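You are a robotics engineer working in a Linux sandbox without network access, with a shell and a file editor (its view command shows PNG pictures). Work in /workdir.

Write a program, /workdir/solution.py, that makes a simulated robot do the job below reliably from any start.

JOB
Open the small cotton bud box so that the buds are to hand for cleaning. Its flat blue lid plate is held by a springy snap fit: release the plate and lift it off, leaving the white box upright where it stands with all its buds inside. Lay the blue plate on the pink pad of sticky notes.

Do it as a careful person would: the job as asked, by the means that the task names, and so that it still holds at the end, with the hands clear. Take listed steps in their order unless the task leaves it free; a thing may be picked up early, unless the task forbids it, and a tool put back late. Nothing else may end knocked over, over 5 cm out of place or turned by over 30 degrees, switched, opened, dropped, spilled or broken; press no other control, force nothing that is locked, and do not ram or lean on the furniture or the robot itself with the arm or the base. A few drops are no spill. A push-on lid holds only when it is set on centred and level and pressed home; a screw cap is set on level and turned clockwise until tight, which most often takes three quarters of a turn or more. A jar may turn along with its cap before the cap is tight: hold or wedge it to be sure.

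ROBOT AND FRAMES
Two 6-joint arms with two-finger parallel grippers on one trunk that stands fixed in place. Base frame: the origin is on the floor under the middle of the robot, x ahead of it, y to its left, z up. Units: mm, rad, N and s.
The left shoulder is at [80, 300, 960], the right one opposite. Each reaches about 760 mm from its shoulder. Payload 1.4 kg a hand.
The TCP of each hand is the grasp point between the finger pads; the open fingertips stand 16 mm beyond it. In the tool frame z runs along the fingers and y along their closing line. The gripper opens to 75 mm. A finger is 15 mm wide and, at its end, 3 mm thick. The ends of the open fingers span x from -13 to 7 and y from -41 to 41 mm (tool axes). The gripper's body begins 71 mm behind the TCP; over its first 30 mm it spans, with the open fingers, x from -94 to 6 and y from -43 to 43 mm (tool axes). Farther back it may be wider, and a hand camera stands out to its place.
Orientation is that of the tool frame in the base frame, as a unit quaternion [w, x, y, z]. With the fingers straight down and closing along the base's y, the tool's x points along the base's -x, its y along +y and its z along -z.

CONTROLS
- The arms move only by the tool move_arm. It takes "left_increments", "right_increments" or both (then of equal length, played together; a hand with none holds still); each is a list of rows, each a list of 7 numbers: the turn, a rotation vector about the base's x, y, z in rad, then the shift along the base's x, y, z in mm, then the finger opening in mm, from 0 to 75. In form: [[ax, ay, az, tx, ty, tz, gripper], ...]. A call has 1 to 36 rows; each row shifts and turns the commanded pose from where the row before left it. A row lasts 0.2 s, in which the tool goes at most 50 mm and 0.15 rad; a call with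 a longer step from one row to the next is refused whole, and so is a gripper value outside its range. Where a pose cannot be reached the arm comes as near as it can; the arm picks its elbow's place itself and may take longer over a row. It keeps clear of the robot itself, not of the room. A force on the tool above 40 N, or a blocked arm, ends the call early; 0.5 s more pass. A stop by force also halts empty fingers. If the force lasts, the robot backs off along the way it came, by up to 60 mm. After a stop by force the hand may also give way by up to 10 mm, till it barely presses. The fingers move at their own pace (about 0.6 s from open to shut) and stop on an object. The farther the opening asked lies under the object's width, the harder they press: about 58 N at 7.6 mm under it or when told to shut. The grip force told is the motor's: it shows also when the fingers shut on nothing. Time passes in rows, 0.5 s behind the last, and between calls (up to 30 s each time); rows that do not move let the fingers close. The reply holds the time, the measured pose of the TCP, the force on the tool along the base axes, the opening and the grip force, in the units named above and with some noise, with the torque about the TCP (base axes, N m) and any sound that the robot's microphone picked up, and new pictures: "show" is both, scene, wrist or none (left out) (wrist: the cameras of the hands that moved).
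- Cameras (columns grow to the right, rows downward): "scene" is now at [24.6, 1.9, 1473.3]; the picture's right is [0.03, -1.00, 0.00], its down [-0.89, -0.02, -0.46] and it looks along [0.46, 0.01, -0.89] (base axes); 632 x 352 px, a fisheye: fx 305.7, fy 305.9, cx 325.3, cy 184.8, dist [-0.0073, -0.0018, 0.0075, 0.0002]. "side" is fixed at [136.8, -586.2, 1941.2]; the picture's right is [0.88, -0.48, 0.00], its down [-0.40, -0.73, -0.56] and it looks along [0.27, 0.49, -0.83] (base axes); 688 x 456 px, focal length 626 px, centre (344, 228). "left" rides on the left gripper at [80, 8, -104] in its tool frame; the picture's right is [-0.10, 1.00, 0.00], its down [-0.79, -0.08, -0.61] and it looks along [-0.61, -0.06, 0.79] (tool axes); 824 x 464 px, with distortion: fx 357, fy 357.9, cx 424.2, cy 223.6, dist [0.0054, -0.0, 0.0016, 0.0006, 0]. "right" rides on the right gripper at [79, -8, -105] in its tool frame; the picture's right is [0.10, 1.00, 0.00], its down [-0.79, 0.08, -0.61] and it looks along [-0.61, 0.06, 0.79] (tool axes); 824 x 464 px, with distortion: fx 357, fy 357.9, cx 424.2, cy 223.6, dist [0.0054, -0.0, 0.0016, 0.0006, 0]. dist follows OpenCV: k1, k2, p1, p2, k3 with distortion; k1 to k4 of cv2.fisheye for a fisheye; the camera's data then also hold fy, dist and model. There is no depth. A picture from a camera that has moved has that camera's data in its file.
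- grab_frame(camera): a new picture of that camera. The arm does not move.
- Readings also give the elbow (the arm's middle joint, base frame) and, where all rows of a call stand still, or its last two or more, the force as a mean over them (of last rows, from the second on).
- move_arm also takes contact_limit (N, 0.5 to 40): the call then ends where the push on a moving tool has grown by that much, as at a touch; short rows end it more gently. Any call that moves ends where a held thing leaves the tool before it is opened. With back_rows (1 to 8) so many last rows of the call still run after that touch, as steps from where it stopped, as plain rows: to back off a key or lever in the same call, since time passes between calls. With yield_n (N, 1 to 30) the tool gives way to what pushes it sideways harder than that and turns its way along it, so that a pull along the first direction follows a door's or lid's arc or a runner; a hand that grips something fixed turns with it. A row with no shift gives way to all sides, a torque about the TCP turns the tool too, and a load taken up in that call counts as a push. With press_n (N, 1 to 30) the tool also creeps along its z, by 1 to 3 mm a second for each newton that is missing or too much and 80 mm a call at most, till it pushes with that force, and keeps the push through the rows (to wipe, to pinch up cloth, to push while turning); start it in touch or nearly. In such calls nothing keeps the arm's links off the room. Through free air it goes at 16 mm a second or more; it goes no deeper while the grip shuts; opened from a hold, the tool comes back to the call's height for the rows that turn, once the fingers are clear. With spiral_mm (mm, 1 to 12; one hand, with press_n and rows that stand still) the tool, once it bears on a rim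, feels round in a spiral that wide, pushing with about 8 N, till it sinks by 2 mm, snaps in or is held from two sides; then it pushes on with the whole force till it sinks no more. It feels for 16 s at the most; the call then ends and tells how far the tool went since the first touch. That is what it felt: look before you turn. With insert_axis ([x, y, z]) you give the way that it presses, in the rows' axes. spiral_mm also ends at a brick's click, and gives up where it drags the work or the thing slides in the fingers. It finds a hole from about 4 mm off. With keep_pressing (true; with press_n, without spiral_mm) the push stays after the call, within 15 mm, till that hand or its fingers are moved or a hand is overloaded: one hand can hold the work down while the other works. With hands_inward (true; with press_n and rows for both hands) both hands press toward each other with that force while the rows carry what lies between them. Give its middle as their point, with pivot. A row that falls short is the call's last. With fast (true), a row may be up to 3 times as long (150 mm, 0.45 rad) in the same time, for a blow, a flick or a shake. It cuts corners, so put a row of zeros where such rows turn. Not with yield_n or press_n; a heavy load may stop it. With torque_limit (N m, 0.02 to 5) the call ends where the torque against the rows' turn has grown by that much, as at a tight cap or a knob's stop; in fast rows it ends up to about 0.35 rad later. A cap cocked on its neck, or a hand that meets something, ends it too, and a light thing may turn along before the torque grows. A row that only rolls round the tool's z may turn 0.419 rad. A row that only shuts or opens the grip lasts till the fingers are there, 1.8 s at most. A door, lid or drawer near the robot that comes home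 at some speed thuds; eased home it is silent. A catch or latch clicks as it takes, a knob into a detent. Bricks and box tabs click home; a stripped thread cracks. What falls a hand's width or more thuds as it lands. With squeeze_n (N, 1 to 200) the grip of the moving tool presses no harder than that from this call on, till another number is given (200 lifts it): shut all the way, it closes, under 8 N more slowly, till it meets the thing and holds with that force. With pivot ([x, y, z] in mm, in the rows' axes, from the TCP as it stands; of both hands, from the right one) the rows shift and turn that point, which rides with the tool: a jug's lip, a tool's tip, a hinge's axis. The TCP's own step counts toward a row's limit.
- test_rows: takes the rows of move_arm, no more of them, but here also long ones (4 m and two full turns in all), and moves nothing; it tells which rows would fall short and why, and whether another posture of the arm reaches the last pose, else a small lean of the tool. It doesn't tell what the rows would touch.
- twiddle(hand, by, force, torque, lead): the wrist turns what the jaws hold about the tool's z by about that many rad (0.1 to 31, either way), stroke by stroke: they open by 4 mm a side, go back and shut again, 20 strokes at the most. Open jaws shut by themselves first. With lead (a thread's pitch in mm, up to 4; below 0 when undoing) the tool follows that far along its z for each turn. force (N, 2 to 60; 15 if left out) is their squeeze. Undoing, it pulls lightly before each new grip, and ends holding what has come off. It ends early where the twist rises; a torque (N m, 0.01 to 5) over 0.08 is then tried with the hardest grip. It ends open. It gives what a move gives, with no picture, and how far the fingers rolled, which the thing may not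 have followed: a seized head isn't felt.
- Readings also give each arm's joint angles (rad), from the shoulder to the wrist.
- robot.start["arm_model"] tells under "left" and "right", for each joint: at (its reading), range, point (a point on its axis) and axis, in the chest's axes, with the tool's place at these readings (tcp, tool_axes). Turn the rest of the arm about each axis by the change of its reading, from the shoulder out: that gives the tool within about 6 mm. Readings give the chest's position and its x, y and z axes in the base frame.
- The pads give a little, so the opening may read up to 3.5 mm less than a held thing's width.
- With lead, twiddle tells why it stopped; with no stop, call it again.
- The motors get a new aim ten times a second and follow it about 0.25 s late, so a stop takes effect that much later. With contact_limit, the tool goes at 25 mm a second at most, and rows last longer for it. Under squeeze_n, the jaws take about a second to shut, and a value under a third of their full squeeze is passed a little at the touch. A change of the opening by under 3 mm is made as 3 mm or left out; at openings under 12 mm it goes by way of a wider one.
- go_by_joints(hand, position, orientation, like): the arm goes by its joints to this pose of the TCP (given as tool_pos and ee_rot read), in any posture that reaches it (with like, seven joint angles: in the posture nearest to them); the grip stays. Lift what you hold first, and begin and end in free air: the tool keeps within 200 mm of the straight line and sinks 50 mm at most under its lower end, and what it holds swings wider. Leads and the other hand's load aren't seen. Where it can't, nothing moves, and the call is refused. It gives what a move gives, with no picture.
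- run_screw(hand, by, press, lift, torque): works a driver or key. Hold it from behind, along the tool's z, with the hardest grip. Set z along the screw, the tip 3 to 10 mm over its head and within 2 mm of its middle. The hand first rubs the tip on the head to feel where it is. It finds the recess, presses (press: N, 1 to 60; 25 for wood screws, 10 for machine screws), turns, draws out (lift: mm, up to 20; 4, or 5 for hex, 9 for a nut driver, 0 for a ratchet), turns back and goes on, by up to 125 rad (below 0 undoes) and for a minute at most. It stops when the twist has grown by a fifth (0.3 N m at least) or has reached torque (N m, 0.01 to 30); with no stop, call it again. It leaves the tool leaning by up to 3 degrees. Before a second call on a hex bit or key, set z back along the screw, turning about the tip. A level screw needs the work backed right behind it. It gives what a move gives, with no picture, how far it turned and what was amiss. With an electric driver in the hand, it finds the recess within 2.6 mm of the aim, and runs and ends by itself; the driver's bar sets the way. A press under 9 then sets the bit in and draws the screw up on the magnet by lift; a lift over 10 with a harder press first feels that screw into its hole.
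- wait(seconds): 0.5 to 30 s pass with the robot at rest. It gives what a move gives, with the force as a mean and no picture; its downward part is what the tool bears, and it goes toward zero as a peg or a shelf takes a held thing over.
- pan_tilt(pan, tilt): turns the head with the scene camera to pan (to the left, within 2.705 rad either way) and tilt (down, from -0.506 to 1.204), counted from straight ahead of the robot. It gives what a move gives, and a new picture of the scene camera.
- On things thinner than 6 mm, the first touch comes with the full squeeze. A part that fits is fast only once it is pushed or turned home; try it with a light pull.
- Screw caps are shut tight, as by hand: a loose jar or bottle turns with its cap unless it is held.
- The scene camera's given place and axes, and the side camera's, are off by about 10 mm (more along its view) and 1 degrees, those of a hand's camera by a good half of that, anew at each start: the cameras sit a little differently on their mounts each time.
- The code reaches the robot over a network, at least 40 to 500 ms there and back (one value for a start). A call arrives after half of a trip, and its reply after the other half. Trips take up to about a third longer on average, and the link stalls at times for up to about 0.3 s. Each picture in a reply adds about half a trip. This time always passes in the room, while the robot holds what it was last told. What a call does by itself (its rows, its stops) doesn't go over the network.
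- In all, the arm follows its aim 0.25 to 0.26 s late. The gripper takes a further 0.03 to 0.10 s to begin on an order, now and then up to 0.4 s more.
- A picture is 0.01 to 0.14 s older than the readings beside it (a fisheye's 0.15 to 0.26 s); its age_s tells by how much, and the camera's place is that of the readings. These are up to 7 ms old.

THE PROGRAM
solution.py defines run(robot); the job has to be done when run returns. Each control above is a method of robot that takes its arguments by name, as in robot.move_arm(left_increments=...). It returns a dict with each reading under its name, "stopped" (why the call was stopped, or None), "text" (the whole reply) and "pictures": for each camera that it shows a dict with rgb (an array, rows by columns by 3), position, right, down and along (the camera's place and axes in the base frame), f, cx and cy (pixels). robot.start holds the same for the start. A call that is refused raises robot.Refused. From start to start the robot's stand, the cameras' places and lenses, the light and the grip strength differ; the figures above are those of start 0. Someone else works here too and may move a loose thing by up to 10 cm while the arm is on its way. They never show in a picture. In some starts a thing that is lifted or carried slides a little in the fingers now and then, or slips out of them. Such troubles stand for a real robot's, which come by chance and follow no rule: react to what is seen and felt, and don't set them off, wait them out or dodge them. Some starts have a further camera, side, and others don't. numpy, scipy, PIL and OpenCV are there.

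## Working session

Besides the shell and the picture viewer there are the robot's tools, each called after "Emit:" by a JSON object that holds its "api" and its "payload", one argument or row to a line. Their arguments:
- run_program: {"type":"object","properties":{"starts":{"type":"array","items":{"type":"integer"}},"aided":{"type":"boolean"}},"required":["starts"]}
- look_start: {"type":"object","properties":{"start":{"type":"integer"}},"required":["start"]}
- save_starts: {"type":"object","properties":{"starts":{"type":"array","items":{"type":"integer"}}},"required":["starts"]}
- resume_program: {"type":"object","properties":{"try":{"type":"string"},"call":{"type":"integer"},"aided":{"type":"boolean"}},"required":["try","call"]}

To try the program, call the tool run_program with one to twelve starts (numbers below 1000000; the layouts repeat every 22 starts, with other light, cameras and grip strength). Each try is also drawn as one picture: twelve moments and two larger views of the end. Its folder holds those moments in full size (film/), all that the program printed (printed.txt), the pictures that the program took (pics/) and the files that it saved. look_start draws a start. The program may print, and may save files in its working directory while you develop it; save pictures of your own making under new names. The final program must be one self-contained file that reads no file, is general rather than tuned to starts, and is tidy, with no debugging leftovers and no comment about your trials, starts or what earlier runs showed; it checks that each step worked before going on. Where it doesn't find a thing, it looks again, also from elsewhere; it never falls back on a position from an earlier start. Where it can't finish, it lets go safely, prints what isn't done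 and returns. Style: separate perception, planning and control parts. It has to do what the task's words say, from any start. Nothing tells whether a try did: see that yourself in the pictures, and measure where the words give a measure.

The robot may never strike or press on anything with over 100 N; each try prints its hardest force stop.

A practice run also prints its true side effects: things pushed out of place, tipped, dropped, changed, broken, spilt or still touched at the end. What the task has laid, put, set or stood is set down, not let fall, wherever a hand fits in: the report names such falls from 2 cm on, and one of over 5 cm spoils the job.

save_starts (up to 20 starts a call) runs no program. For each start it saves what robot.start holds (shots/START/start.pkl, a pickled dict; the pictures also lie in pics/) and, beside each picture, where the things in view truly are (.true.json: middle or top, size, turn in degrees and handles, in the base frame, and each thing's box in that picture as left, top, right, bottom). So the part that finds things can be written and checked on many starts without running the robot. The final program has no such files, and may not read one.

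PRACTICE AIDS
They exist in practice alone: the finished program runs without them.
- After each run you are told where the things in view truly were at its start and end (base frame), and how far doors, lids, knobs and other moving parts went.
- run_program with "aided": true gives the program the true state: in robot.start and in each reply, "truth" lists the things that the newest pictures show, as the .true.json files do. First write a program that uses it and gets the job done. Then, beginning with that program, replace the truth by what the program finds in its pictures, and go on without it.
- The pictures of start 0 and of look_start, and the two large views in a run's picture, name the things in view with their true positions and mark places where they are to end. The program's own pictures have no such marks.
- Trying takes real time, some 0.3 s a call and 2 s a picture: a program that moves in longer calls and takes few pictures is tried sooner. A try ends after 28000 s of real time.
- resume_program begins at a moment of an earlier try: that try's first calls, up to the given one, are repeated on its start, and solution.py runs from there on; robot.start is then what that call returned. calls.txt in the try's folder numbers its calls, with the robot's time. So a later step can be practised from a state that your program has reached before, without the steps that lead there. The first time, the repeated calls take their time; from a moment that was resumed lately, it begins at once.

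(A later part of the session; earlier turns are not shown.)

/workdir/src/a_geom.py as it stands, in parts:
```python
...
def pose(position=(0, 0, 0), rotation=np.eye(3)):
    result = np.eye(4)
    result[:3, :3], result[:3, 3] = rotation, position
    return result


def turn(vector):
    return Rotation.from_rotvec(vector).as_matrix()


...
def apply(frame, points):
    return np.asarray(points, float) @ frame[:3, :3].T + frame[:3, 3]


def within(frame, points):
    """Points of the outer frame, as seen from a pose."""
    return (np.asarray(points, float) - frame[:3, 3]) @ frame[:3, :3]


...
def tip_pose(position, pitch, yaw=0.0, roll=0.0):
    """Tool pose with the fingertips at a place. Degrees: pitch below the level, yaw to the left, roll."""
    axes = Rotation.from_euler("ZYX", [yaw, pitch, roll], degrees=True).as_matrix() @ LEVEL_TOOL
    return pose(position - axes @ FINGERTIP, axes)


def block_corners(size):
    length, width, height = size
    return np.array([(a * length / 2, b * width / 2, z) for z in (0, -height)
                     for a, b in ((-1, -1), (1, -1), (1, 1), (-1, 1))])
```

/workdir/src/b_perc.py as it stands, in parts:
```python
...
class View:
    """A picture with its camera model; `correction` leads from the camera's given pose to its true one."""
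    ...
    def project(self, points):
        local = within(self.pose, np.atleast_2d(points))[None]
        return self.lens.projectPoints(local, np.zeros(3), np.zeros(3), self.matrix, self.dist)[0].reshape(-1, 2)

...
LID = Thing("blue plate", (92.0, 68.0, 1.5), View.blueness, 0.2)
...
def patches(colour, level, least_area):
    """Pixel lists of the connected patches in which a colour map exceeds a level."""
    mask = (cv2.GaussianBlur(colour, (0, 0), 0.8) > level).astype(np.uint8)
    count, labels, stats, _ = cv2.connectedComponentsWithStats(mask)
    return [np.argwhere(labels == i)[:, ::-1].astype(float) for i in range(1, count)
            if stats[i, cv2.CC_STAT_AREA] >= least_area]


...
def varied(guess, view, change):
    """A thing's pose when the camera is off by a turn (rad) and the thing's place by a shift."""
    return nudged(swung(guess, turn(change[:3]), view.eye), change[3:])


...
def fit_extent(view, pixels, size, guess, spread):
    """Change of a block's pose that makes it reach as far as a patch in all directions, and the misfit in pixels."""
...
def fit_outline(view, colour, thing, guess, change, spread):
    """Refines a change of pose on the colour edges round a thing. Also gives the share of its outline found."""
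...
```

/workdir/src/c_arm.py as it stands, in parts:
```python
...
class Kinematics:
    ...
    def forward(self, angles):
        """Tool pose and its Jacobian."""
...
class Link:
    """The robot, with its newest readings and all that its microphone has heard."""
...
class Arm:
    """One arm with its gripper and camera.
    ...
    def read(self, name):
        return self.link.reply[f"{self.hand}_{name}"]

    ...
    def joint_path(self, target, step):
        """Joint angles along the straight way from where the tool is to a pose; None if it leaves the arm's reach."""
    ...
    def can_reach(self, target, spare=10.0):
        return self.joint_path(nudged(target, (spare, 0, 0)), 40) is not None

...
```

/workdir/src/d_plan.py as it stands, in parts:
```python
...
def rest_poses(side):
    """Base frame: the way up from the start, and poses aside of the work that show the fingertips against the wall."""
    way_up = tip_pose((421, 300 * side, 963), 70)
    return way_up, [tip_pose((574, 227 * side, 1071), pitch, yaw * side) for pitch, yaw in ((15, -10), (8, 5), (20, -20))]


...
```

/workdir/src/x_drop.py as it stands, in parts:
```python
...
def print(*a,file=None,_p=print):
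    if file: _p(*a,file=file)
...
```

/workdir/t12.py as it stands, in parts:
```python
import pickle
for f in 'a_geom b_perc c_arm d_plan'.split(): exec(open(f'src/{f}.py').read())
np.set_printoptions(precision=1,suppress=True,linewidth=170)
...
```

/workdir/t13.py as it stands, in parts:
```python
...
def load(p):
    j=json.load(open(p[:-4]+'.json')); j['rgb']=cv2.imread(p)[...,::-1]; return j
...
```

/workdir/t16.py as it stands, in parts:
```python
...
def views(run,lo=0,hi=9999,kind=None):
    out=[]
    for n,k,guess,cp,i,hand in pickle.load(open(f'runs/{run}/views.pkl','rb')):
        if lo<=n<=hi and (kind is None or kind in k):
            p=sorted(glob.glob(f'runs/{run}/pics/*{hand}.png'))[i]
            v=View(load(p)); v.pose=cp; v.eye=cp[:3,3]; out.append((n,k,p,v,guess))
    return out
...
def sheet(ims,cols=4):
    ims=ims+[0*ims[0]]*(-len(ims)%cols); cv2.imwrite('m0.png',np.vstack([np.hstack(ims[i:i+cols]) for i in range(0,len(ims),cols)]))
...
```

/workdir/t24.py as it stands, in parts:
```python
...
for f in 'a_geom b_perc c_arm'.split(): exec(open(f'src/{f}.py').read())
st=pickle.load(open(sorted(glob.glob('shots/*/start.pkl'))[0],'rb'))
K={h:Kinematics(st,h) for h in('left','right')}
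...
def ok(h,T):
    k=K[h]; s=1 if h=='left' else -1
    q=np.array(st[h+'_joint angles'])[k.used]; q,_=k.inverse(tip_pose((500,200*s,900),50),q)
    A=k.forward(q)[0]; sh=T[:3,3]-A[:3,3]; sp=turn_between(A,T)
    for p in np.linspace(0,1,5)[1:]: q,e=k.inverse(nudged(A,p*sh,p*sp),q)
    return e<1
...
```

```bash
cd /workdir && cat src/e_job.py src/z_dev.py src/x_drop.py
```

```text
# --------------------------------------------------------------------- job

class Job:
    NARROWEST = 58.0  # the opening asked for in each grip

    def __init__(self, robot):
        self.link = Link(robot)
        self.arms = [Arm(self.link, hand) for hand in ("left", "right")]
        self.holder, self.prier = self.arms
        self.ready = False
        self.box = None    # the pose of its lid when shut
        self.pad = None    # its pose as last seen
        self.grasp = None  # in which the plate is carried

    def latched(self):
        """The snap fit pops as it lets go, and snaps as it takes again."""
        heard = [sound for sound in self.link.sounds if sound in ("pop", "snap")]
        return heard[-1:] != ["pop"]

    def plate_in_fingers(self):
        return LID.size[1] - 4 < self.holder.read("grip_width") < LID.size[1] + 3

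    def carrying(self):
        return self.grasp is not None and self.plate_in_fingers()

    def give_holding_to(self, hand):
        self.holder, self.prier = sorted(self.arms, key=lambda arm: arm.hand != hand)
        self.holder.grip(OPEN)

    # Looking

    def survey(self, thing):
        """A thing's rough pose, from the first turn of the head that shows it."""
        for pan, tilt in HEAD_POSES:
            found = spot(self.link.look_round(pan, tilt), thing)
            if found is not None:
                return found
        raise Setback(f"the head's camera does not find the {thing.name}")

    def inspect(self, arm, thing, guess, views, degrees, millimetres, level=True):
        """A thing's pose as this hand sees it, from the first of the views that shows it."""
        for target in views:
            if arm.can_reach(target, 0):
                arm.move(target, learn=True)
                found = locate(arm.look(), thing, guess, degrees, millimetres)
                if found is not None:
                    return arm.level_by(found) if level else found
        raise Setback(f"the {arm.hand} hand's camera does not find the {thing.name}")

    def measure(self, lid, leeway):
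        """The lid's pose from close by: by its outline from above, by its front edge from below."""
        view = self.holder.look()
        above = within(lid, view.eye)[2] > 15
        found = locate(view, LID, lid, 3, leeway / 2) if above else front_edge(view, lid, leeway)
        if found is None or distance(found, lid) > leeway + 5:
            raise Setback("the plate is not where it was")
        return found

    def sight_on_box(self, lid):
        lid = self.inspect(self.holder, LID, lid, far_views(lid), 6, 35)
        return self.inspect(self.holder, LID, lid, near_views(lid), (2, 2, 3), 10)

    def find_pad(self):
        """Looks for the pad where it was last seen, and failing that all round."""
        holder = self.holder
        try:
            pad = self.inspect(holder, PAD, self.pad, steep_views(self.pad), (5, 5, 10), 45)
        except Setback:
            if not self.carrying():
                raise
            self.withdraw(holder)
            pad = self.survey(PAD)
            pad = self.inspect(holder, PAD, pad, steep_views(pad), (5, 5, 10), 45)
        self.pad = self.inspect(holder, PAD, pad, steep_views(pad), (2, 2, 3), 10)

    # Getting ready, getting near and getting clear

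    def raise_arms(self):
        for arm in self.arms:
            way_up, rests = rest_poses(arm.side)
            arm.move(way_up, learn=True)
            for rest in rests:
                arm.move(rest, learn=True)
                shift = camera_shift(arm.look(), arm.tool(), arm.read("grip_width"))
                if shift is not None:
                    arm.camera_shift = shift
                    break
        self.ready = True

    def approach(self, lid, pitch, stroke):
        """Brings the holder's open fingers round the lid's near end. Gives the lid's pose as last seen.

        The first part of the stroke is repeated, with a better aim each time, until the camera shows it to be
        true; only then does it go on to its end. Coming always the same way, the joints' play does no harm.
        """
        holder, aim, (start, check, end) = self.holder, np.zeros(3), np.array(stroke, float)
        for count, tolerance in enumerate(np.linspace(1.0, 2.5, 8)):
            holder.move(lid @ tip_pose(start + aim, pitch), 10)
            holder.move(lid @ tip_pose(check + aim, pitch), 4)
            aim = aim + (check - within(lid, holder.tip())) / min(count + 1, 3)
            seen = self.measure(lid, 12)
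            turned = np.linalg.norm(turn_between(lid, seen)) > np.radians(2.5)
            lid, off = seen, within(seen, holder.tip()) - check
            if abs(off[1]) < tolerance and np.linalg.norm(off) < tolerance + 2.5 and not turned:
                holder.slide(lid[:3, :3] @ (end - check - off * (1, 0, 1)), 2.5)
                return lid
        raise Setback("the fingers cannot be centred on the plate")

    def withdraw(self, arm):
        """Back along the fingers, up, and aside."""
        rest = rest_poses(arm.side)[1][0]
        if distance(arm.reading(), rest) < 40:
            return
        if arm.tip()[2] < 990:
            arm.move(nudged(arm.tool(), -40 * arm.tool()[:3, 2] + (0, 0, 8)), 8)
            arm.move(nudged(arm.tool(), (-20, 0, max(990 - arm.tip()[2], 0) / 2)), 15)
        arm.move(rest)

    def get_clear(self):
        """Takes the hands off everything but a plate that is safely held."""
        self.withdraw(self.prier)
        if not self.carrying():
            self.grasp = None
            self.holder.grip(OPEN)
            self.withdraw(self.holder)

    # Releasing the plate

    def sight_with_prier(self, lid):
        """The lid as the prier sees it, and the prier's poses for it. Leaves the prier waiting beside the box."""
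        prier = self.prier
        prier.grip(0)
        lid = self.inspect(prier, LID, lid, rolled_views(prier, lid, PRY_FAR_VIEWS), (6, 6, 10), 45)
        if lid[2, 3] - self.pad[2, 3] < LEAST_BOX_LEVEL:
            raise Setback("the box stands too low for the hand camera to pass")
        poser = pry_poses(prier, lid)
        lid = self.inspect(prier, LID, lid, [lid @ poser(*place) for place in PRY_NEAR_VIEWS], (2, 2, 3), 12)
        poser = pry_poses(prier, lid)
        prier.move(lid @ poser(PRY_X, 105, 25), learn=True)
        return lid, poser

    def grip_walls(self, lid):
        """Grips the box at its near end by the walls alone. Gives the lid's pose before and after."""
        holder = self.holder
        holder.move(lid @ tip_pose((LID_FRONT - 26, 0, 2), WALL_PITCH), 12, learn=True)
        before = lid = self.measure(lid, 20)
        x = WALL_GRIP_X
        for _ in range(5):
            lid = self.measure(self.approach(lid, WALL_PITCH, wall_stroke(x)), 8)
            x = within(lid, holder.tip())[0]
            width = holder.grip(self.NARROWEST, 12, rows=4)
            if BOX_WIDTH - 1.4 < width < BOX_WIDTH + 0.3 and holder.grip(self.NARROWEST - 3, rows=3) > BOX_WIDTH - 2.2:
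                return before, nudged(lid, lid[:3, 1] * within(lid, holder.tip())[1])
            x += -2.0 if width > BOX_WIDTH else 1.5
            holder.grip(OPEN)
        raise Setback("the fingers get no hold on the box's walls")

    def brace(self, lid, held, at_wall, preload):
        """The holder leans the box on its support, most of all on the pried side; the hands press against each other."""
        inward, ahead = -self.prier.side * lid[:3, 1], -self.prier.side * lid[:3, 0]
        self.prier.bear(at_wall, preload / 2 * inward)
        self.holder.bear(nudged(held, spin=np.radians(1) * ahead), (0, 0, -4) - preload * inward, 0.16 * ahead)
        self.prier.bear(at_wall, preload * inward)

    def ease(self, lid):
        inward = -self.prier.side * lid[:3, 1]
        self.prier.bear(self.prier.tool(), PRELOAD / 2 * inward)
        self.holder.bear(self.holder.tool())
        self.prier.bear(self.prier.tool())

    def pry(self, lid, poser):
        """Opens the prier's fingers under the brim until the plate pops and stands propped up."""
        prier, held = self.prier, self.holder.tool()
        prier.move(lid @ poser(PRY_X, 70, 8), 15, learn=True)
        for preload in (PRELOAD, PRELOAD + 1, PRELOAD + 2):
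            prier.move(lid @ poser(PRY_X, LID_SIDE + 10, PRY_Z), 5)
            at_wall = lid @ poser(PRY_X, LID_SIDE - 1, PRY_Z)
            prier.move(at_wall, 3)
            self.brace(lid, held, at_wall, preload)
            for opening, prop in PRY_STEPS:
                prier.grip(opening)
                if not self.latched():
                    prier.grip(prop)
                    self.ease(lid)
                    return
            self.ease(lid)
            prier.move(lid @ poser(PRY_X, LID_SIDE + 18, PRY_Z + 8), 4)
            prier.grip(0)
        raise Setback("the snap fit does not let go")

    def release(self, lid):
        """Frees the plate and lets go of the box. Gives the pose of the plate, which rests on the prier."""
        self.give_holding_to(choose_holder(lid))
        holder = self.holder
        prier_lid, poser = self.sight_with_prier(lid)
        lid = self.sight_on_box(prier_lid)
        if distance(lid, prier_lid) > 40:
            raise Setback("the box has been moved")
        self.box = lid
        before, lid = self.grip_walls(lid)
        self.pry(prier_lid @ pose(within(before, lid[:3, 3]) * (1, 1, 0)), poser)
        holder.grip(OPEN)
        holder.move(nudged(holder.tool(), lid[:3, :3] @ (-20, 0, 4)), 4)
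        if self.latched():
            raise Setback("the plate has snapped in again")
        return lid

    # Moving the plate

    def grip_plate(self, lid, grasp):
        """Grips the loose plate by its long edges. Gives its pose."""
        self.holder.move(lid @ tip_pose(grasp.lookout, grasp.pitch), 10, learn=True)
        lid = self.approach(self.measure(lid, 25), grasp.pitch, grasp.stroke)
        self.holder.grip(self.NARROWEST, LIGHT_SQUEEZE, rows=4)
        if self.latched():
            raise Setback("the plate has snapped in again")
        if not self.plate_in_fingers():
            self.holder.move(nudged(self.holder.tool(), (-8, 0, 8)), 3)
            raise Setback("the fingers missed the plate")
        return lid

    def take_from_box(self, lid):
        """Lifts the loose plate, makes sure that the box stays behind, and draws the plate back."""
        holder = self.holder
        lid = self.grip_plate(lid, FROM_FRONT)
        gripped = holder.tool()
        holder.move(nudged(gripped, (0, 0, 16)), 3)
        view = holder.look()
        lifted = front_edge(view, holder.tool() @ np.linalg.inv(gripped) @ lid, 15)
        if lifted is not None and not underside_shows(view, lifted):
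            holder.move(gripped, 3)
            self.link.sounds.clear()
            raise Setback("the box came along with the plate")
        self.grasp = FROM_FRONT
        holder.grip(self.NARROWEST, FIRM_SQUEEZE)
        carried = levelled(lid) @ tip_pose(np.add(FROM_FRONT.stroke[-1], (0, 0, 18)), FROM_FRONT.pitch - 3)
        holder.move(carried, 6)
        self.withdraw(self.prier)
        holder.move(nudged(carried, (-130, 0, 0)), 15)

    def take_from_desk(self, lid):
        """Takes up a plate that lies on the desk or on the pad."""
        arm, lid = choose_grip(self.arms, lid)
        self.give_holding_to(arm.hand)
        lid = self.inspect(arm, LID, lid, steep_views(lid), 10, 45, level=False)
        lid = self.inspect(arm, LID, lid, steep_views(lid), 5, 10, level=False)
        self.grip_plate(lid, FROM_ABOVE)
        self.grasp = FROM_ABOVE
        arm.grip(self.NARROWEST, FIRM_SQUEEZE)
        arm.move(nudged(arm.tool(), (0, 0, 40)), 6)

    def take_again(self):
        """Takes the loose plate from wherever it lies."""
        lid = self.survey(LID)
        if lid[2, 3] - self.pad[2, 3] > LEAST_BOX_LEVEL:
            self.give_holding_to(choose_holder(lid))
            lid = self.inspect(self.holder, LID, lid, far_views(lid), 8, 45, level=False)
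        if lid[2, 3] - self.pad[2, 3] > LEAST_BOX_LEVEL:
            self.take_from_box(self.inspect(self.holder, LID, lid, near_views(lid), 5, 10, level=False))
        else:
            self.withdraw(self.holder)
            self.take_from_desk(lid)

    def lay(self, place, on_pad=True):
        """Lowers the plate onto a place; in a light grip it tips level about its far end as that lands."""
        holder = self.holder
        pitch = max(self.grasp.pitch, LANDING_PITCH)
        arc = landing_arc(self.grasp, pitch)
        holder.move(place @ tip_pose(arc[0] + (0, 0, 25), pitch), 12, learn=True)
        if not self.carrying():
            raise Setback("the plate slipped out of the fingers")
        if on_pad and not pad_shows(holder.look(), place @ pose((0, 0, LID_HEIGHT))):
            raise Setback("the pad is no longer under the plate")
        holder.move(place @ tip_pose(arc[0], pitch), 5)
        holder.grip(self.NARROWEST, PIVOT_SQUEEZE)
        for point in arc[1:]:
            holder.move(place @ tip_pose(point, pitch), 4)
        self.grasp = None
        holder.grip(OPEN, rows=2)
        holder.move(nudged(holder.tool(), place[:3, :3] @ (-18, 0, 26)), 5)

    def check(self):
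        """Makes sure that the plate lies flat on the middle of the pad."""
        on_pad = self.pad @ pose((0, 0, LID_HEIGHT))
        lid = self.inspect(self.holder, LID, on_pad, steep_views(self.pad), (3, 3, 6), 15, level=False)
        if distance(lid, on_pad) > 18 or lid[2, 2] < np.cos(np.radians(6)) or not pad_shows(self.holder.look(), lid):
            raise Setback("the plate does not lie on the pad")

    def attempt(self):
        """Does what is left of the job."""
        if not self.ready:
            self.raise_arms()
        self.get_clear()
        if self.latched():
            lid, self.pad = self.survey(LID), self.survey(PAD)
            self.take_from_box(self.release(lid))
        elif not self.carrying():
            self.take_again()
        self.find_pad()
        self.lay(self.pad)
        self.check()
        self.get_clear()

    def give_up(self):
        """Sets a carried plate down on the desk, where the pad was, and gets clear."""
        if self.carrying():
            self.lay(self.pad @ pose((0, 0, -PAD.size[2])), on_pad=False)
        self.get_clear()


def run(robot):
    job = Job(robot)
    for _ in range(ATTEMPTS):
        try:
            job.attempt()
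        except Setback as setback:
            print(f"Setback: {setback}.")
        else:
            print("Done: the box is open and its plate lies on the pad.")
            return
    print("Not done: the box is still shut." if job.latched() else "Not done: the plate is off, but not on the pad.")
    try:
        job.give_up()
    except Setback as setback:
        print(f"The hands are not clear: {setback}.")


# ======== development only
import pickle, functools
np.set_printoptions(precision=1,suppress=True,linewidth=170)
DEV=dict(n=0,level=VERBOSE)
def ypr(T):
    y,p,r=Rotation.from_matrix(T[:3,:3]@LEVEL_TOOL.T).as_euler('ZYX',degrees=True); return np.array([p,y,r])
def rot(T): return np.degrees(turn_between(np.eye(4),T))
def log(*a):
    with open('log.txt','a') as f: print(*a,file=f)
def truth(link):
    if not DEV.get('aided'): return ''
    r=link.robot.grab_frame(camera='side' if DEV['side'] else 'scene'); DEV['n']+=1
    tr=r.get('truth') or []
    if isinstance(tr,dict): tr=tr.get('things',[])
    nm={'cotton bud box':'box','cotton bud box lid':'lid','beige toner tub':'tub','sticky notes':'pad'}
    return ' | '.join(f"{nm[t['name']]} {[int(c) for c in t['centre']]} y{t.get('yaw'):.0f} t{t.get('tilt')}" for t in sorted(tr,key=lambda t:t['name']) if t['name'] in nm)
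def wrap(owner,name,after):
    f=getattr(owner,name) if owner is not None else globals()[name]
    def g(*a,**k):
        try: r=f(*a,**k)
        except Setback as e:
            log(f'  !! {name}: {e}'); raise
        after(r,*a,**k); return r
    if owner is None: globals()[name]=g
    else: setattr(owner,name,g)
def _init(r,job,robot):
    DEV.update(job=job,aided='truth' in robot.start,side='side' in robot.start['pictures'])
wrap(Job,'__init__',_init)
def _call(r,link,name,**k):
    DEV['n']+=1
    for l in r['text'].splitlines():
        if l.startswith('heard'): log('   ',l)
wrap(Link,'call',_call)
def _look(r,arm):
    DEV['hand']=arm.hand; DEV['arm']=arm; DEV.setdefault('looks',dict(left=0,right=0))[arm.hand]+=1
wrap(Arm,'look',_look)
def stamp(): return f"#{DEV['n']} t{DEV['job'].link.reply['time_s']:.0f}"
def _step(name,tr=True):
    def after(r,job,*a,**k): log(f'== {name} {stamp()}',truth(job.link) if tr and DEV['level'] else '')
    wrap(Job,name,after)
for n in 'raise_arms sight_with_prier grip_walls brace ease pry release take_from_box take_from_desk lay check withdraw find_pad'.split():
    if hasattr(Job,n): _step(n,n not in('raise_arms','sight_with_prier','withdraw'))
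def _loc(r,view,thing,guess,*a):
    DEV.setdefault('views',[]).append((DEV['n'],thing.name,guess,view.pose,DEV['looks'][DEV['hand']],DEV['hand']))
    log(f"  locate {thing.name} {stamp()}",None if r is None else f"{r[:3,3]} {rot(r)} moved {within(guess,r[:3,3])} tip {within(r,DEV['arm'].tip())}")
    if r is not None: DEV['frame']=r
    pickle.dump(DEV['views'],open('views.pkl','wb'))
wrap(None,'locate',_loc)
wrap(None,'spot',lambda r,view,thing: log(f"  spot {thing.name}",None if r is None else f'{r[:3,3]} {rot(r)}'))
wrap(None,'camera_shift',lambda r,*a: log('  shift',r))
def _fe(r,view,guess,leeway):
    DEV.setdefault('views',[]).append((DEV['n'],'edge',guess,view.pose,DEV['looks'][DEV['hand']],DEV['hand'])); pickle.dump(DEV['views'],open('views.pkl','wb'))
    A=DEV['job'].holder
    if r is None: log(f'  edge {stamp()} None'); return
    DEV['frame']=r
    log(f"  edge {stamp()} moved {within(guess,r[:3,3])} roll {rot(r)[0]:.1f} tip {within(r,A.tip())} {ypr(np.linalg.inv(r)@A.tool())}")
wrap(None,'front_edge',_fe)
wrap(None,'underside_shows',lambda r,view,lid: log('  underside',r,'%.2f'%np.median(under_front_edge(view,view.blueness(),lid,[2.5]))))
def _pad(r,view,lid):
    log('  padfront',r,' '.join('%.2f'%np.median(sample(view.pinkness(),view.project(apply(lid,[(-46,y,-d) for y in range(-24,25,3)])))) for d in range(2,22,2)))
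wrap(None,'pad_shows',_pad)
def _grip(r,arm,opening,*a,**k):
    job=DEV['job']
    log(f"  grip {arm.hand} {opening} -> {r} g{arm.read('grip_force')} {stamp()} tip {arm.tip()}",truth(arm.link) if DEV['level']>1 else '')
wrap(Arm,'grip',_grip)
def _bear(r,arm,*a):
    log(f"    bear {arm.hand} tip {arm.tip()} cmd {apply(arm.command,FINGERTIP)-arm.tip()} {np.degrees(turn_between(arm.reading(),arm.command))}",truth(arm.link) if DEV['level']>2 else '')
wrap(Arm,'bear',_bear)
wrap(Arm,'slide',lambda r,arm,shift,step: log(f"    slide {shift} -> {arm.tip()}"))
wrap(Arm,'level_by',lambda r,arm,f: log(f"    -> {r[:3,3]} skew {arm.hand} {rot(pose(rotation=arm.skew))}"))
wrap(None,'pry_poses',lambda r,arm,lid: log('  pry angles',ypr(r(0,0,0))))


# ======== drop test (development only)
import random, json
ATTEMPTS=16; DROPS=5
def true_lid(job):
    for cam in (['side'] if DEV['side'] else [])+['scene']:
        r=job.link.robot.grab_frame(camera=cam); DEV['n']+=1; tr=r.get('truth') or []
        if isinstance(tr,dict): tr=tr.get('things',[])
        for t in tr:
            if t['name']=='cotton bud box lid': return t
def drop(job):
    h=job.holder; DEV['drops']=DEV.get('drops',0)+1
    rnd=random.Random(int(job.link.reply['time_s']*100)); u=rnd.uniform(40,125); g=job.grasp; end=np.array(g.stroke[-1],float)
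    at=lambda back,up,p: levelled(job.box)@tip_pose(end+(-back,0,up),p)
    p=g.pitch-3; up=rnd.choice((20,42))
    while not h.can_reach(at(u,up,p),0): p-=4
    if g is not FROM_FRONT: h.move(nudged(h.tool(),(-20,0,30))); h.move(at(150,up+8,p))
    h.move(at(u,up,p),15); h.grip(OPEN); job.grasp=None
    job.link.call('wait',seconds=2); job.get_clear(); t=true_lid(job)
    log(f"DROP {DEV['drops']} back {u:.0f} up {up} noseup {g.pitch-p:.0f} ->",t and ((np.array(t['centre'])-job.box[:3,3]*(1,1,0)).round(),t['yaw'],t['tilt']))
    data=DEV.setdefault('data',[])
    for v in steep_views(job.pad)[1:2]+far_views(job.box)[:1]:
        if h.can_reach(v,0):
            h.move(v); view=h.look(); data.append(dict(truth=t,hand=h.hand,i=DEV['looks'][h.hand]-1,pose=view.pose,pad=job.pad,box=job.box,drop=DEV['drops']))
    pickle.dump(data,open('drops.pkl','wb'))
    raise Setback('dropped on purpose')
_find=Job.find_pad
def find_pad(job):
    if DEV.get('drops',0)<DROPS: drop(job)
    _find(job)
Job.find_pad=find_pad
if USE_TRUTH:=True:
    _survey=Job.survey
    def survey(job,thing):
        if thing is not LID or not DEV.get('drops'): return _survey(job,thing)
        job.link.look_round(0,0.85); t=true_lid(job)
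        if t is None: raise SystemExit
        return pose(t['centre'],turn([0,0,np.radians((t['yaw']+90)%180-90)]))
    Job.survey=survey
_att=Job.attempt
def attempt(job):
    before=DEV.get('drops',0)
    try: _att(job)
    except Setback as e:
        DEV['fails']=0 if DEV.get('drops',0)>before else DEV.get('fails',0)+1
        log('SETBACK',e)
        if DEV['fails']>=3: raise SystemExit
        raise
Job.attempt=attempt
_run=run
def print(*a,file=None,_p=print):
    if file: _p(*a,file=file)
def run(robot):
    try: _run(robot)
    except SystemExit: pass
```

```bash
cd /workdir && cat t26.py t27.py t16.py lg.sh; ls runs | tail -30; ls runs/043_start11 runs/043_start11/pics | head -100
```

```text
from t16 import *
def drops(pat):
    out=[]
    for f in sorted(glob.glob(f'runs/{pat}/drops.pkl')):
        d=f[:-10]
        for e in pickle.load(open(f,'rb')):
            p=sorted(glob.glob(f"{d}/pics/*{e['hand']}.png"))[e['i']+1]
            v=View(load(p)); v.pose=e['pose']; v.eye=v.pose[:3,3]; out.append((d[5:],e,v))
    return out
if __name__=='__main__':
    D=drops(sys.argv[1]); ims=[tile(v,box=(130,464,170,650),scale=0.6,title=f"{r} d{e['drop']}") for r,e,v in D if v.eye[2]<1005 or '14' in r]
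    sheet(ims,5)
from t16 import *
ims=[]
for s in (11,12,15,16):
    run=f'043_start{s}'; L=[v for v in pickle.load(open(f'runs/{run}/views.pkl','rb'))][-3:]
    for n,k,g,cp,i,hand in L:
        p=sorted(glob.glob(f'runs/{run}/pics/*{hand}.png'))[i]; v=View(load(p)); v.pose=cp; v.eye=cp[:3,3]
        ims.append(tile(v,g,LID.size,box=(130,464,170,650),scale=0.7,title=f'{run} #{n}'))
sheet(ims,3)
from t13 import *
def views(run,lo=0,hi=9999,kind=None):
    out=[]
    for n,k,guess,cp,i,hand in pickle.load(open(f'runs/{run}/views.pkl','rb')):
        if lo<=n<=hi and (kind is None or kind in k):
            p=sorted(glob.glob(f'runs/{run}/pics/*{hand}.png'))[i]
            v=View(load(p)); v.pose=cp; v.eye=cp[:3,3]; out.append((n,k,p,v,guess))
    return out
def tile(v,guess=None,size=None,box=(0,464,150,700),scale=0.8,title=''):
    im=np.uint8(255*(v.rgb[...,::-1]/255)**0.7).copy()
    if guess is not None: cv2.polylines(im,[np.int32(v.project(apply(guess,block_corners(size)[:4])))],True,(0,255,255),1)
    im=cv2.resize(im[::-1,::-1][box[0]:box[1],box[2]:box[3]],None,fx=scale,fy=scale,interpolation=cv2.INTER_AREA)
    cv2.putText(im,title,(4,14),0,0.5,(255,255,255)); return im
def sheet(ims,cols=4):
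    ims=ims+[0*ims[0]]*(-len(ims)%cols); cv2.imwrite('m0.png',np.vstack([np.hstack(ims[i:i+cols]) for i in range(0,len(ims),cols)]))
if __name__=='__main__':
    ims=[]
    for a in sys.argv[1:]:
        run,lo,hi=a.split(':')
        for n,k,p,v,g in views(run,int(lo),int(hi)): ims.append(tile(v,g,PAD.size if 'pad' in k else LID.size,scale=0.65,title=f'{run} #{n}'))
    sheet(ims)
# lg.sh run_dir [grep pattern]
grep -E "${2:-.}" runs/$1/log.txt | sed -E 's/ \| pad \[5[38]0, [27]0, 805\] y0 t0//; s/tub \[[67][38]0, [27]0, 853\] y0 t0 \| //; s/ +/ /g; s/\[ /[/g'
030_start3
030_start5
030_start6
030_start7
030_start8
031_start3
032_start3
033_start10
033_start3
033_start5
033_start6
033_start7
033_start8
034_start6
035_start6
036_start6
037_start8
038_start8
039_start6
040_start9
041_start8
041_start9
042_start8
042_start9
043_start11
043_start12
043_start13
043_start14
043_start15
043_start16
runs/043_start11:
calls.txt
drops.pkl
film
film.png
log.txt
pics
printed.txt
solution.py
views.pkl

runs/043_start11/pics:
000_left.json
000_left.png
000_right.json
000_right.png
000_scene.json
000_scene.png
000_side.json
000_side.png
003_left.json
003_left.png
007_right.json
007_right.png
009_scene.json
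009_scene.png
011_scene.json
011_scene.png
012_scene.json
012_scene.png
014_scene.json
014_scene.png
019_right.json
019_right.png
021_right.json
021_right.png
025_left.json
025_left.png
027_left.json
027_left.png
029_left.json
029_left.png
033_left.json
033_left.png
037_left.json
037_left.png
039_left.json
039_left.png
043_side.json
043_side.png
051_side.json
051_side.png
059_side.json
059_side.png
060_side.json
060_side.png
063_side.json
063_side.png
066_left.json
066_left.png
069_left.json
069_left.png
074_left.json
074_left.png
083_side.json
083_side.png
093_side.json
093_side.png
095_left.json
095_left.png
098_left.json
098_left.png
101_scene.json
101_scene.png
103_scene.json
103_scene.png
104_side.json
104_side.png
107_left.json
107_left.png
109_left.json
109_left.png
112_left.json
112_left.png
118_scene.json
118_scene.png
120_scene.json
120_scene.png
121_side.json
121_side.png
124_left.json
124_left.png
126_left.json
126_left.png
129_left.json
129_left.png
135_scene.json
135_scene.png
137_scene.json
137_scene.png
```

```bash
cd /workdir && for s in 11 12 13 14 15 16; do echo "--- $s"; sh lg.sh 043_start$s 'DROP|SETBACK'; done
```

```text
--- 11
DROP 1 back 96 up 20 noseup 3 -> (array([-167., 14., 812.]), 159.0, 180)
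SETBACK dropped on purpose
SETBACK the plate is not where it was
SETBACK the plate is not where it was
SETBACK the plate is not where it was
--- 12
DROP 1 back 76 up 42 noseup 3 -> (array([-152., -3., 812.]), -173.0, 180)
SETBACK dropped on purpose
DROP 2 back 105 up 20 noseup 11 -> (array([-143., 4., 812.]), -4.0, 0)
SETBACK the right hand cannot reach [549. 25. 1028.]
DROP 3 back 103 up 42 noseup 7 -> (array([-149., -9., 812.]), -152.0, 180)
SETBACK dropped on purpose
DROP 4 back 84 up 42 noseup 15 -> (array([-173., 42., 812.]), -33.0, 11)
SETBACK the right hand cannot reach [549. 25. 1028.]
DROP 5 back 98 up 42 noseup 7 -> (array([-174., 3., 812.]), 176.0, 180)
SETBACK dropped on purpose
SETBACK the plate is not where it was
SETBACK the plate is not where it was
SETBACK the plate is not where it was
--- 13
DROP 1 back 55 up 20 noseup 3 -> (array([-122., 118., 807.]), 68.0, 176)
SETBACK dropped on purpose
SETBACK the plate lies out of reach
SETBACK the plate lies out of reach
SETBACK the plate lies out of reach
--- 14
DROP 1 back 76 up 20 noseup 3 -> None
SETBACK dropped on purpose
--- 15
DROP 1 back 117 up 42 noseup 3 -> (array([-146., -7., 812.]), 179.0, 180)
SETBACK dropped on purpose
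DROP 2 back 121 up 42 noseup 3 -> (array([-157., -1., 812.]), 2.0, 0)
SETBACK dropped on purpose
DROP 3 back 52 up 42 noseup 7 -> (array([-134., -18., 812.]), -1.0, 0)
SETBACK dropped on purpose
DROP 4 back 76 up 20 noseup 3 -> (array([-206., 26., 809.]), 161.0, 168)
SETBACK dropped on purpose
SETBACK the plate is not where it was
SETBACK the plate is not where it was
SETBACK the plate is not where it was
--- 16
DROP 1 back 94 up 42 noseup 3 -> (array([-182., -3., 812.]), -178.0, 180)
SETBACK dropped on purpose
SETBACK the plate is not where it was
SETBACK the plate is not where it was
SETBACK the plate is not where it was
```

```bash
cd /workdir && python t27.py && cat t13.py | head -30
```

```text
import sys,json,pickle,glob
for f in 'a_geom b_perc'.split(): exec(open(f'src/{f}.py').read())
np.set_printoptions(precision=1,suppress=True,linewidth=170)
def load(p):
    j=json.load(open(p[:-4]+'.json')); j['rgb']=cv2.imread(p)[...,::-1]; return j
def edges(run):
    views=[v for v in pickle.load(open(f'runs/{run}/views.pkl','rb')) if v[1]=='edge']
    files=sorted(glob.glob(f'runs/{run}/pics/*left.png'))
    if run=='028_start0': return [(f'runs/{run}/pics/{k:03d}_left.png',v[2],v[3],v[0]) for k,v in zip((30,34,36,42,45,49,51,91,94,98,100,106),views)]
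    return [(files[v[4]] if len(v)>4 else files[4+i],v[2],v[3],v[0]) for i,v in enumerate(views)]
if __name__=='__main__':
  rows=[]
  for p in sys.argv[1:]:
    v=View(load(p)); b=v.blueness()
    pix=max(patches(b,0.25,100),key=lambda q:np.ptp(q[:,0])*(np.ptp(q[:,1])<80))
    x0,x1=int(pix[:,0].min()),int(pix[:,0].max()); yl=int(np.median(pix[pix[:,0]<x0+15,1])); yr=int(np.median(pix[pix[:,0]>x1-15,1]))
    print(p,x0,x1,yl,yr,'cast',v.cast)
    ims=[]
    for x,y in((x0,yl),(x1,yr)):
        c=v.rgb[y-16:y+16,x-22:x+22]; bb=b[y-16:y+16,x-22:x+22]
        ims+= [cv2.resize(np.uint8(255*(c[...,::-1]/255)**0.6),None,fx=8,fy=8,interpolation=0),cv2.resize(cv2.cvtColor(np.uint8(np.clip(bb*300+60,0,255)),8),None,fx=8,fy=8,interpolation=0)]
    rows.append(np.hstack(ims))
  cv2.imwrite('m0.png',np.vstack(rows))
```

View /workdir/m0.png

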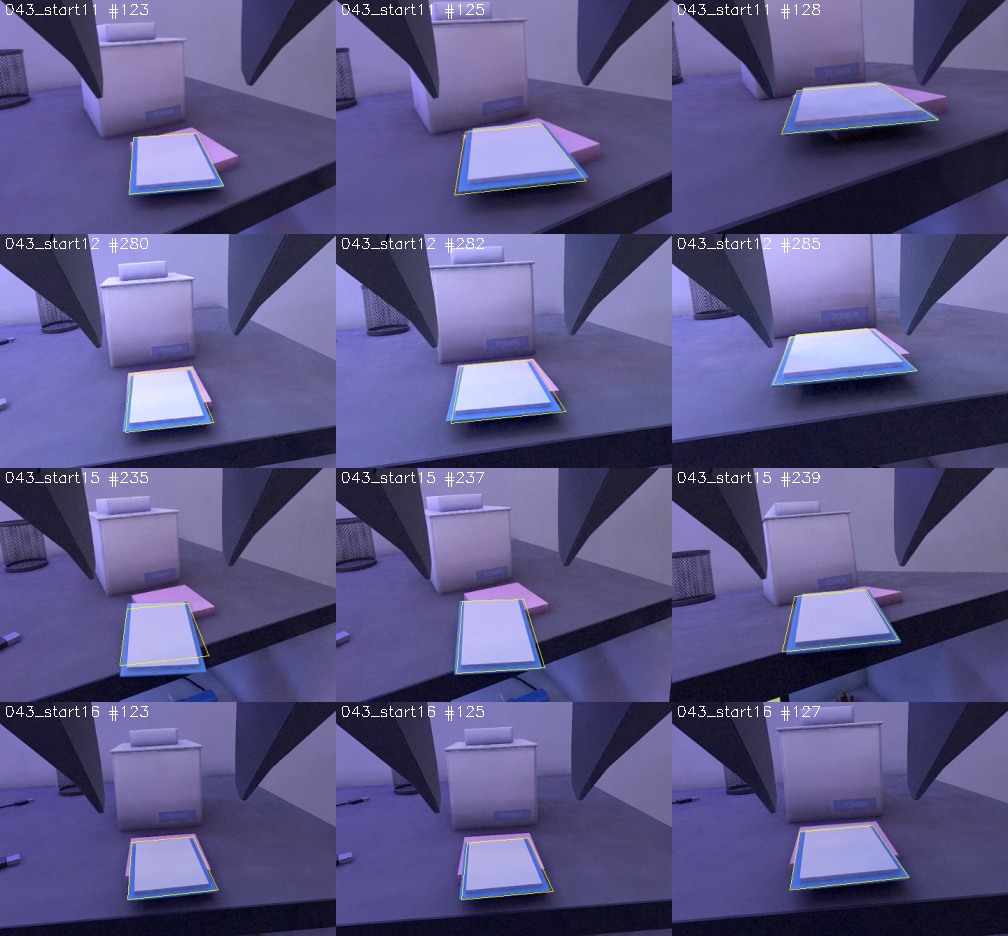

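```bash
cd /workdir && cat > t28.py <<'E'
from t16 import *
ims=[]
for s in (11,12,15,16):
    run=f'043_start{s}'; L=[v for v in pickle.load(open(f'runs/{run}/views.pkl','rb'))][-3:]
    for n,k,g,cp,i,hand in L:
        p=sorted(glob.glob(f'runs/{run}/pics/*{hand}.png'))[i]; v=View(load(p)); v.pose=cp; v.eye=cp[:3,3]
        thing=LID; colour=thing.colour(v); spread=np.r_[np.radians([3,3,3]),np.full(3,12)]
        span=np.ptp(v.project(apply(g,block_corners(thing.size))),axis=0).max()
        for px in patches(colour,thing.level,span):
            e=np.ptp(px,axis=0).max()
            if .45*span<e<2.2*span:
                ch,err=fit_extent(v,px,thing.size,g,spread); ch2,sh=fit_outline(v,colour,thing,g,ch,spread)
                print(run,n,'span %.0f ext %.0f err %.1f lim %.1f share %.2f'%(span,e,err,2+.04*span,sh),within(g,varied(g,v,ch2)[:3,3]))
            else: print(run,n,'skip',e,span)
        b=np.uint8(np.clip(colour*300+60,0,255)); im=cv2.cvtColor(b,8); im[cv2.GaussianBlur(colour,(0,0),.8)>thing.level,2]=0
        ims.append(cv2.resize(im[::-1,::-1][130:464,170:650],None,fx=.7,fy=.7,interpolation=cv2.INTER_AREA))
sheet(ims,3)
E
python t28.py
```

```text
043_start11 123 span 135 ext 136 err 0.6 lim 7.4 share 0.64 [-0.2 -0.4  0.2]
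043_start11 125 span 188 ext 187 err 0.5 lim 9.5 share 0.57 [ 1.4 -1.8  1.8]
043_start11 128 span 224 ext 223 err 2.3 lim 10.9 share 0.44 [ 0.2 -0.6 -0.1]
043_start12 280 span 127 ext 127 err 0.4 lim 7.1 share 0.65 [1.1 1.7 0.2]
043_start12 282 span 164 ext 166 err 0.4 lim 8.6 share 0.63 [0.8 2.6 0.5]
043_start12 285 span 206 ext 209 err 0.4 lim 10.2 share 0.50 [-0.2  0.6  0.5]
043_start15 235 span 128 ext 62 err 0.3 lim 7.1 share 0.08 [-54.2 -15.2 -63.1]
043_start15 235 span 128 ext 126 err 0.6 lim 7.1 share 0.71 [ 2.5  0.3 -5.3]
043_start15 237 span 126 ext 62 err 0.5 lim 7.0 share 0.08 [-68.6 -17.4 -54. ]
043_start15 237 span 126 ext 128 err 0.6 lim 7.0 share 0.71 [ 0.3  2.  -0.6]
043_start15 239 skip 66.0 165.8465713104476
043_start15 239 skip 39.0 165.8465713104476
043_start15 239 span 166 ext 166 err 0.6 lim 8.6 share 0.51 [ 5.4 -2.2 -1. ]
043_start16 123 span 130 ext 128 err 0.5 lim 7.2 share 0.70 [ 2.8  0.2 -2.8]
043_start16 125 span 131 ext 131 err 0.3 lim 7.2 share 0.69 [1.6 1.7 0. ]
043_start16 127 span 170 ext 170 err 0.4 lim 8.8 share 0.51 [ 1.  -0.6  1.1]
```

View /workdir/m0.png

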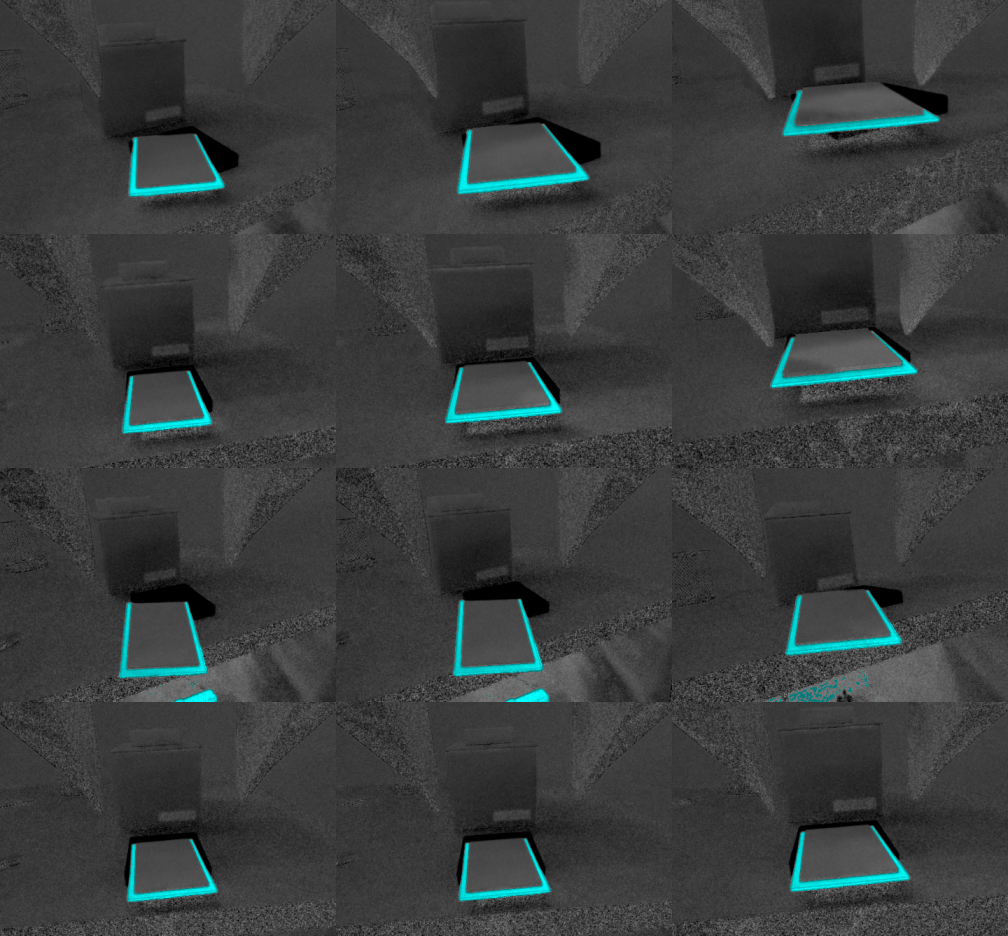

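```bash
cd /workdir && cat t24.py; cat > t29.py <<'E'
import pickle,glob,sys
for f in 'a_geom b_perc c_arm d_plan'.split(): exec(open(f'src/{f}.py').read())
class R: 
    start=pickle.load(open(sorted(glob.glob('shots/*/start.pkl'))[0],'rb'))
def mk(hand):
    L=Link(R); A=Arm(L,hand)
    for t in [rest_poses(A.side)[0],rest_poses(A.side)[1][0]]: put(A,t)
    return A
def put(A,t):
    q=A.joint_path(t,25)
    if q is None: return False
    full=np.array(A.read('joint angles')); full[A.model.used]=q[-1]; T=A.model.forward(q[-1])[0]; x,y,z,w=Rotation.from_matrix(T[:3,:3]).as_quat()
    A.link.reply={**A.link.reply,f'{A.hand}_joint angles':full,f'{A.hand}_tool_pos':T[:3,3],f'{A.hand}_ee_rot':[w,x,y,z]}; return True
if __name__=='__main__':
  arms=[mk('left'),mk('right')]
  for x in (480,530,580,620):
    for y in (-100,-30,20,70,140,200):
        row=''
        for yaw in range(-90,90,15):
            c='.'
            for k,p in zip('abcdef',(46,38,56,66,76,86)):
                if any(A.can_reach(pose((x,y,805),turn([0,0,np.radians(yaw+e)]))@tip_pose((-10,0,-7),p),5) for A in arms for e in (0,180)): c=k; break
            row+=c
        print(x,y,row)
  for p in (46,56,66,76): print(p,[arms[0].can_reach(pose((580,20,810),turn([0,0,np.radians(yaw)]))@tip_pose((-10,0,-1),p),5) for yaw in (0,-15,-30,-45)])
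E
time python t29.py
```

```text
import sys,pickle,glob
for f in 'a_geom b_perc c_arm'.split(): exec(open(f'src/{f}.py').read())
st=pickle.load(open(sorted(glob.glob('shots/*/start.pkl'))[0],'rb'))
K={h:Kinematics(st,h) for h in('left','right')}
print(np.degrees(K['left'].low).round(),np.degrees(K['left'].high).round())
def ok(h,T):
    k=K[h]; s=1 if h=='left' else -1
    q=np.array(st[h+'_joint angles'])[k.used]; q,_=k.inverse(tip_pose((500,200*s,900),50),q)
    A=k.forward(q)[0]; sh=T[:3,3]-A[:3,3]; sp=turn_between(A,T)
    for p in np.linspace(0,1,5)[1:]: q,e=k.inverse(nudged(A,p*sh,p*sp),q)
    return e<1
for pitch in (42,):
  print('pitch',pitch,'yaw ranges, left arm')
  for x in (480,540,600,660,720,780):
    row=[]
    for y in (-80,20,120,220,320):
        ys=[w for w in range(-135,136,15) if ok('left',tip_pose((x,y,805),pitch,w))]
        row.append(f'{min(ys):4d}..{max(ys):4d}({len(ys):2d})' if ys else ' '*14)
    print(x,' | '.join(row))
480 -100 aaaaaaaaaaaa
480 -30 aaaaaaaaaaaa
480 20 aaaaaaaaaaaa
480 70 aaaaaaaaaaaa
480 140 aaaaaaaaaaaa
480 200 aaaaaaaaaaaa
530 -100 aaaaaaaaaaaa
530 -30 aaaaaaaaaaaa
530 20 aaaaaaaaaaaa
530 70 aaaaaaaaaaaa
530 140 aaaaaaaaaaaa
530 200 aaaaaaaaaaaa
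580 -100 abaaaaaaaaaa
580 -30 aaaaaaaaaaaa
580 20 baaaaaaaaaaa
580 70 aaaaaaaaaaaa
580 140 aaaaaaaaaab.
580 200 aaaaaaaaaaa.
620 -100 ..bbaaaaaaaa
620 -30 .baaaaaaaaaa
620 20 .baaaaaaaaab
620 70 .aaaaaaaaab.
620 140 .aaaaaaaaa..
620 200 .aaaaaaaaab.
46 [True, True, True, True]
56 [True, True, True, True]
66 [False, False, True, False]
76 [False, False, False, False]
real	0m6.176s
user	0m6.213s
sys	0m0.084s
```

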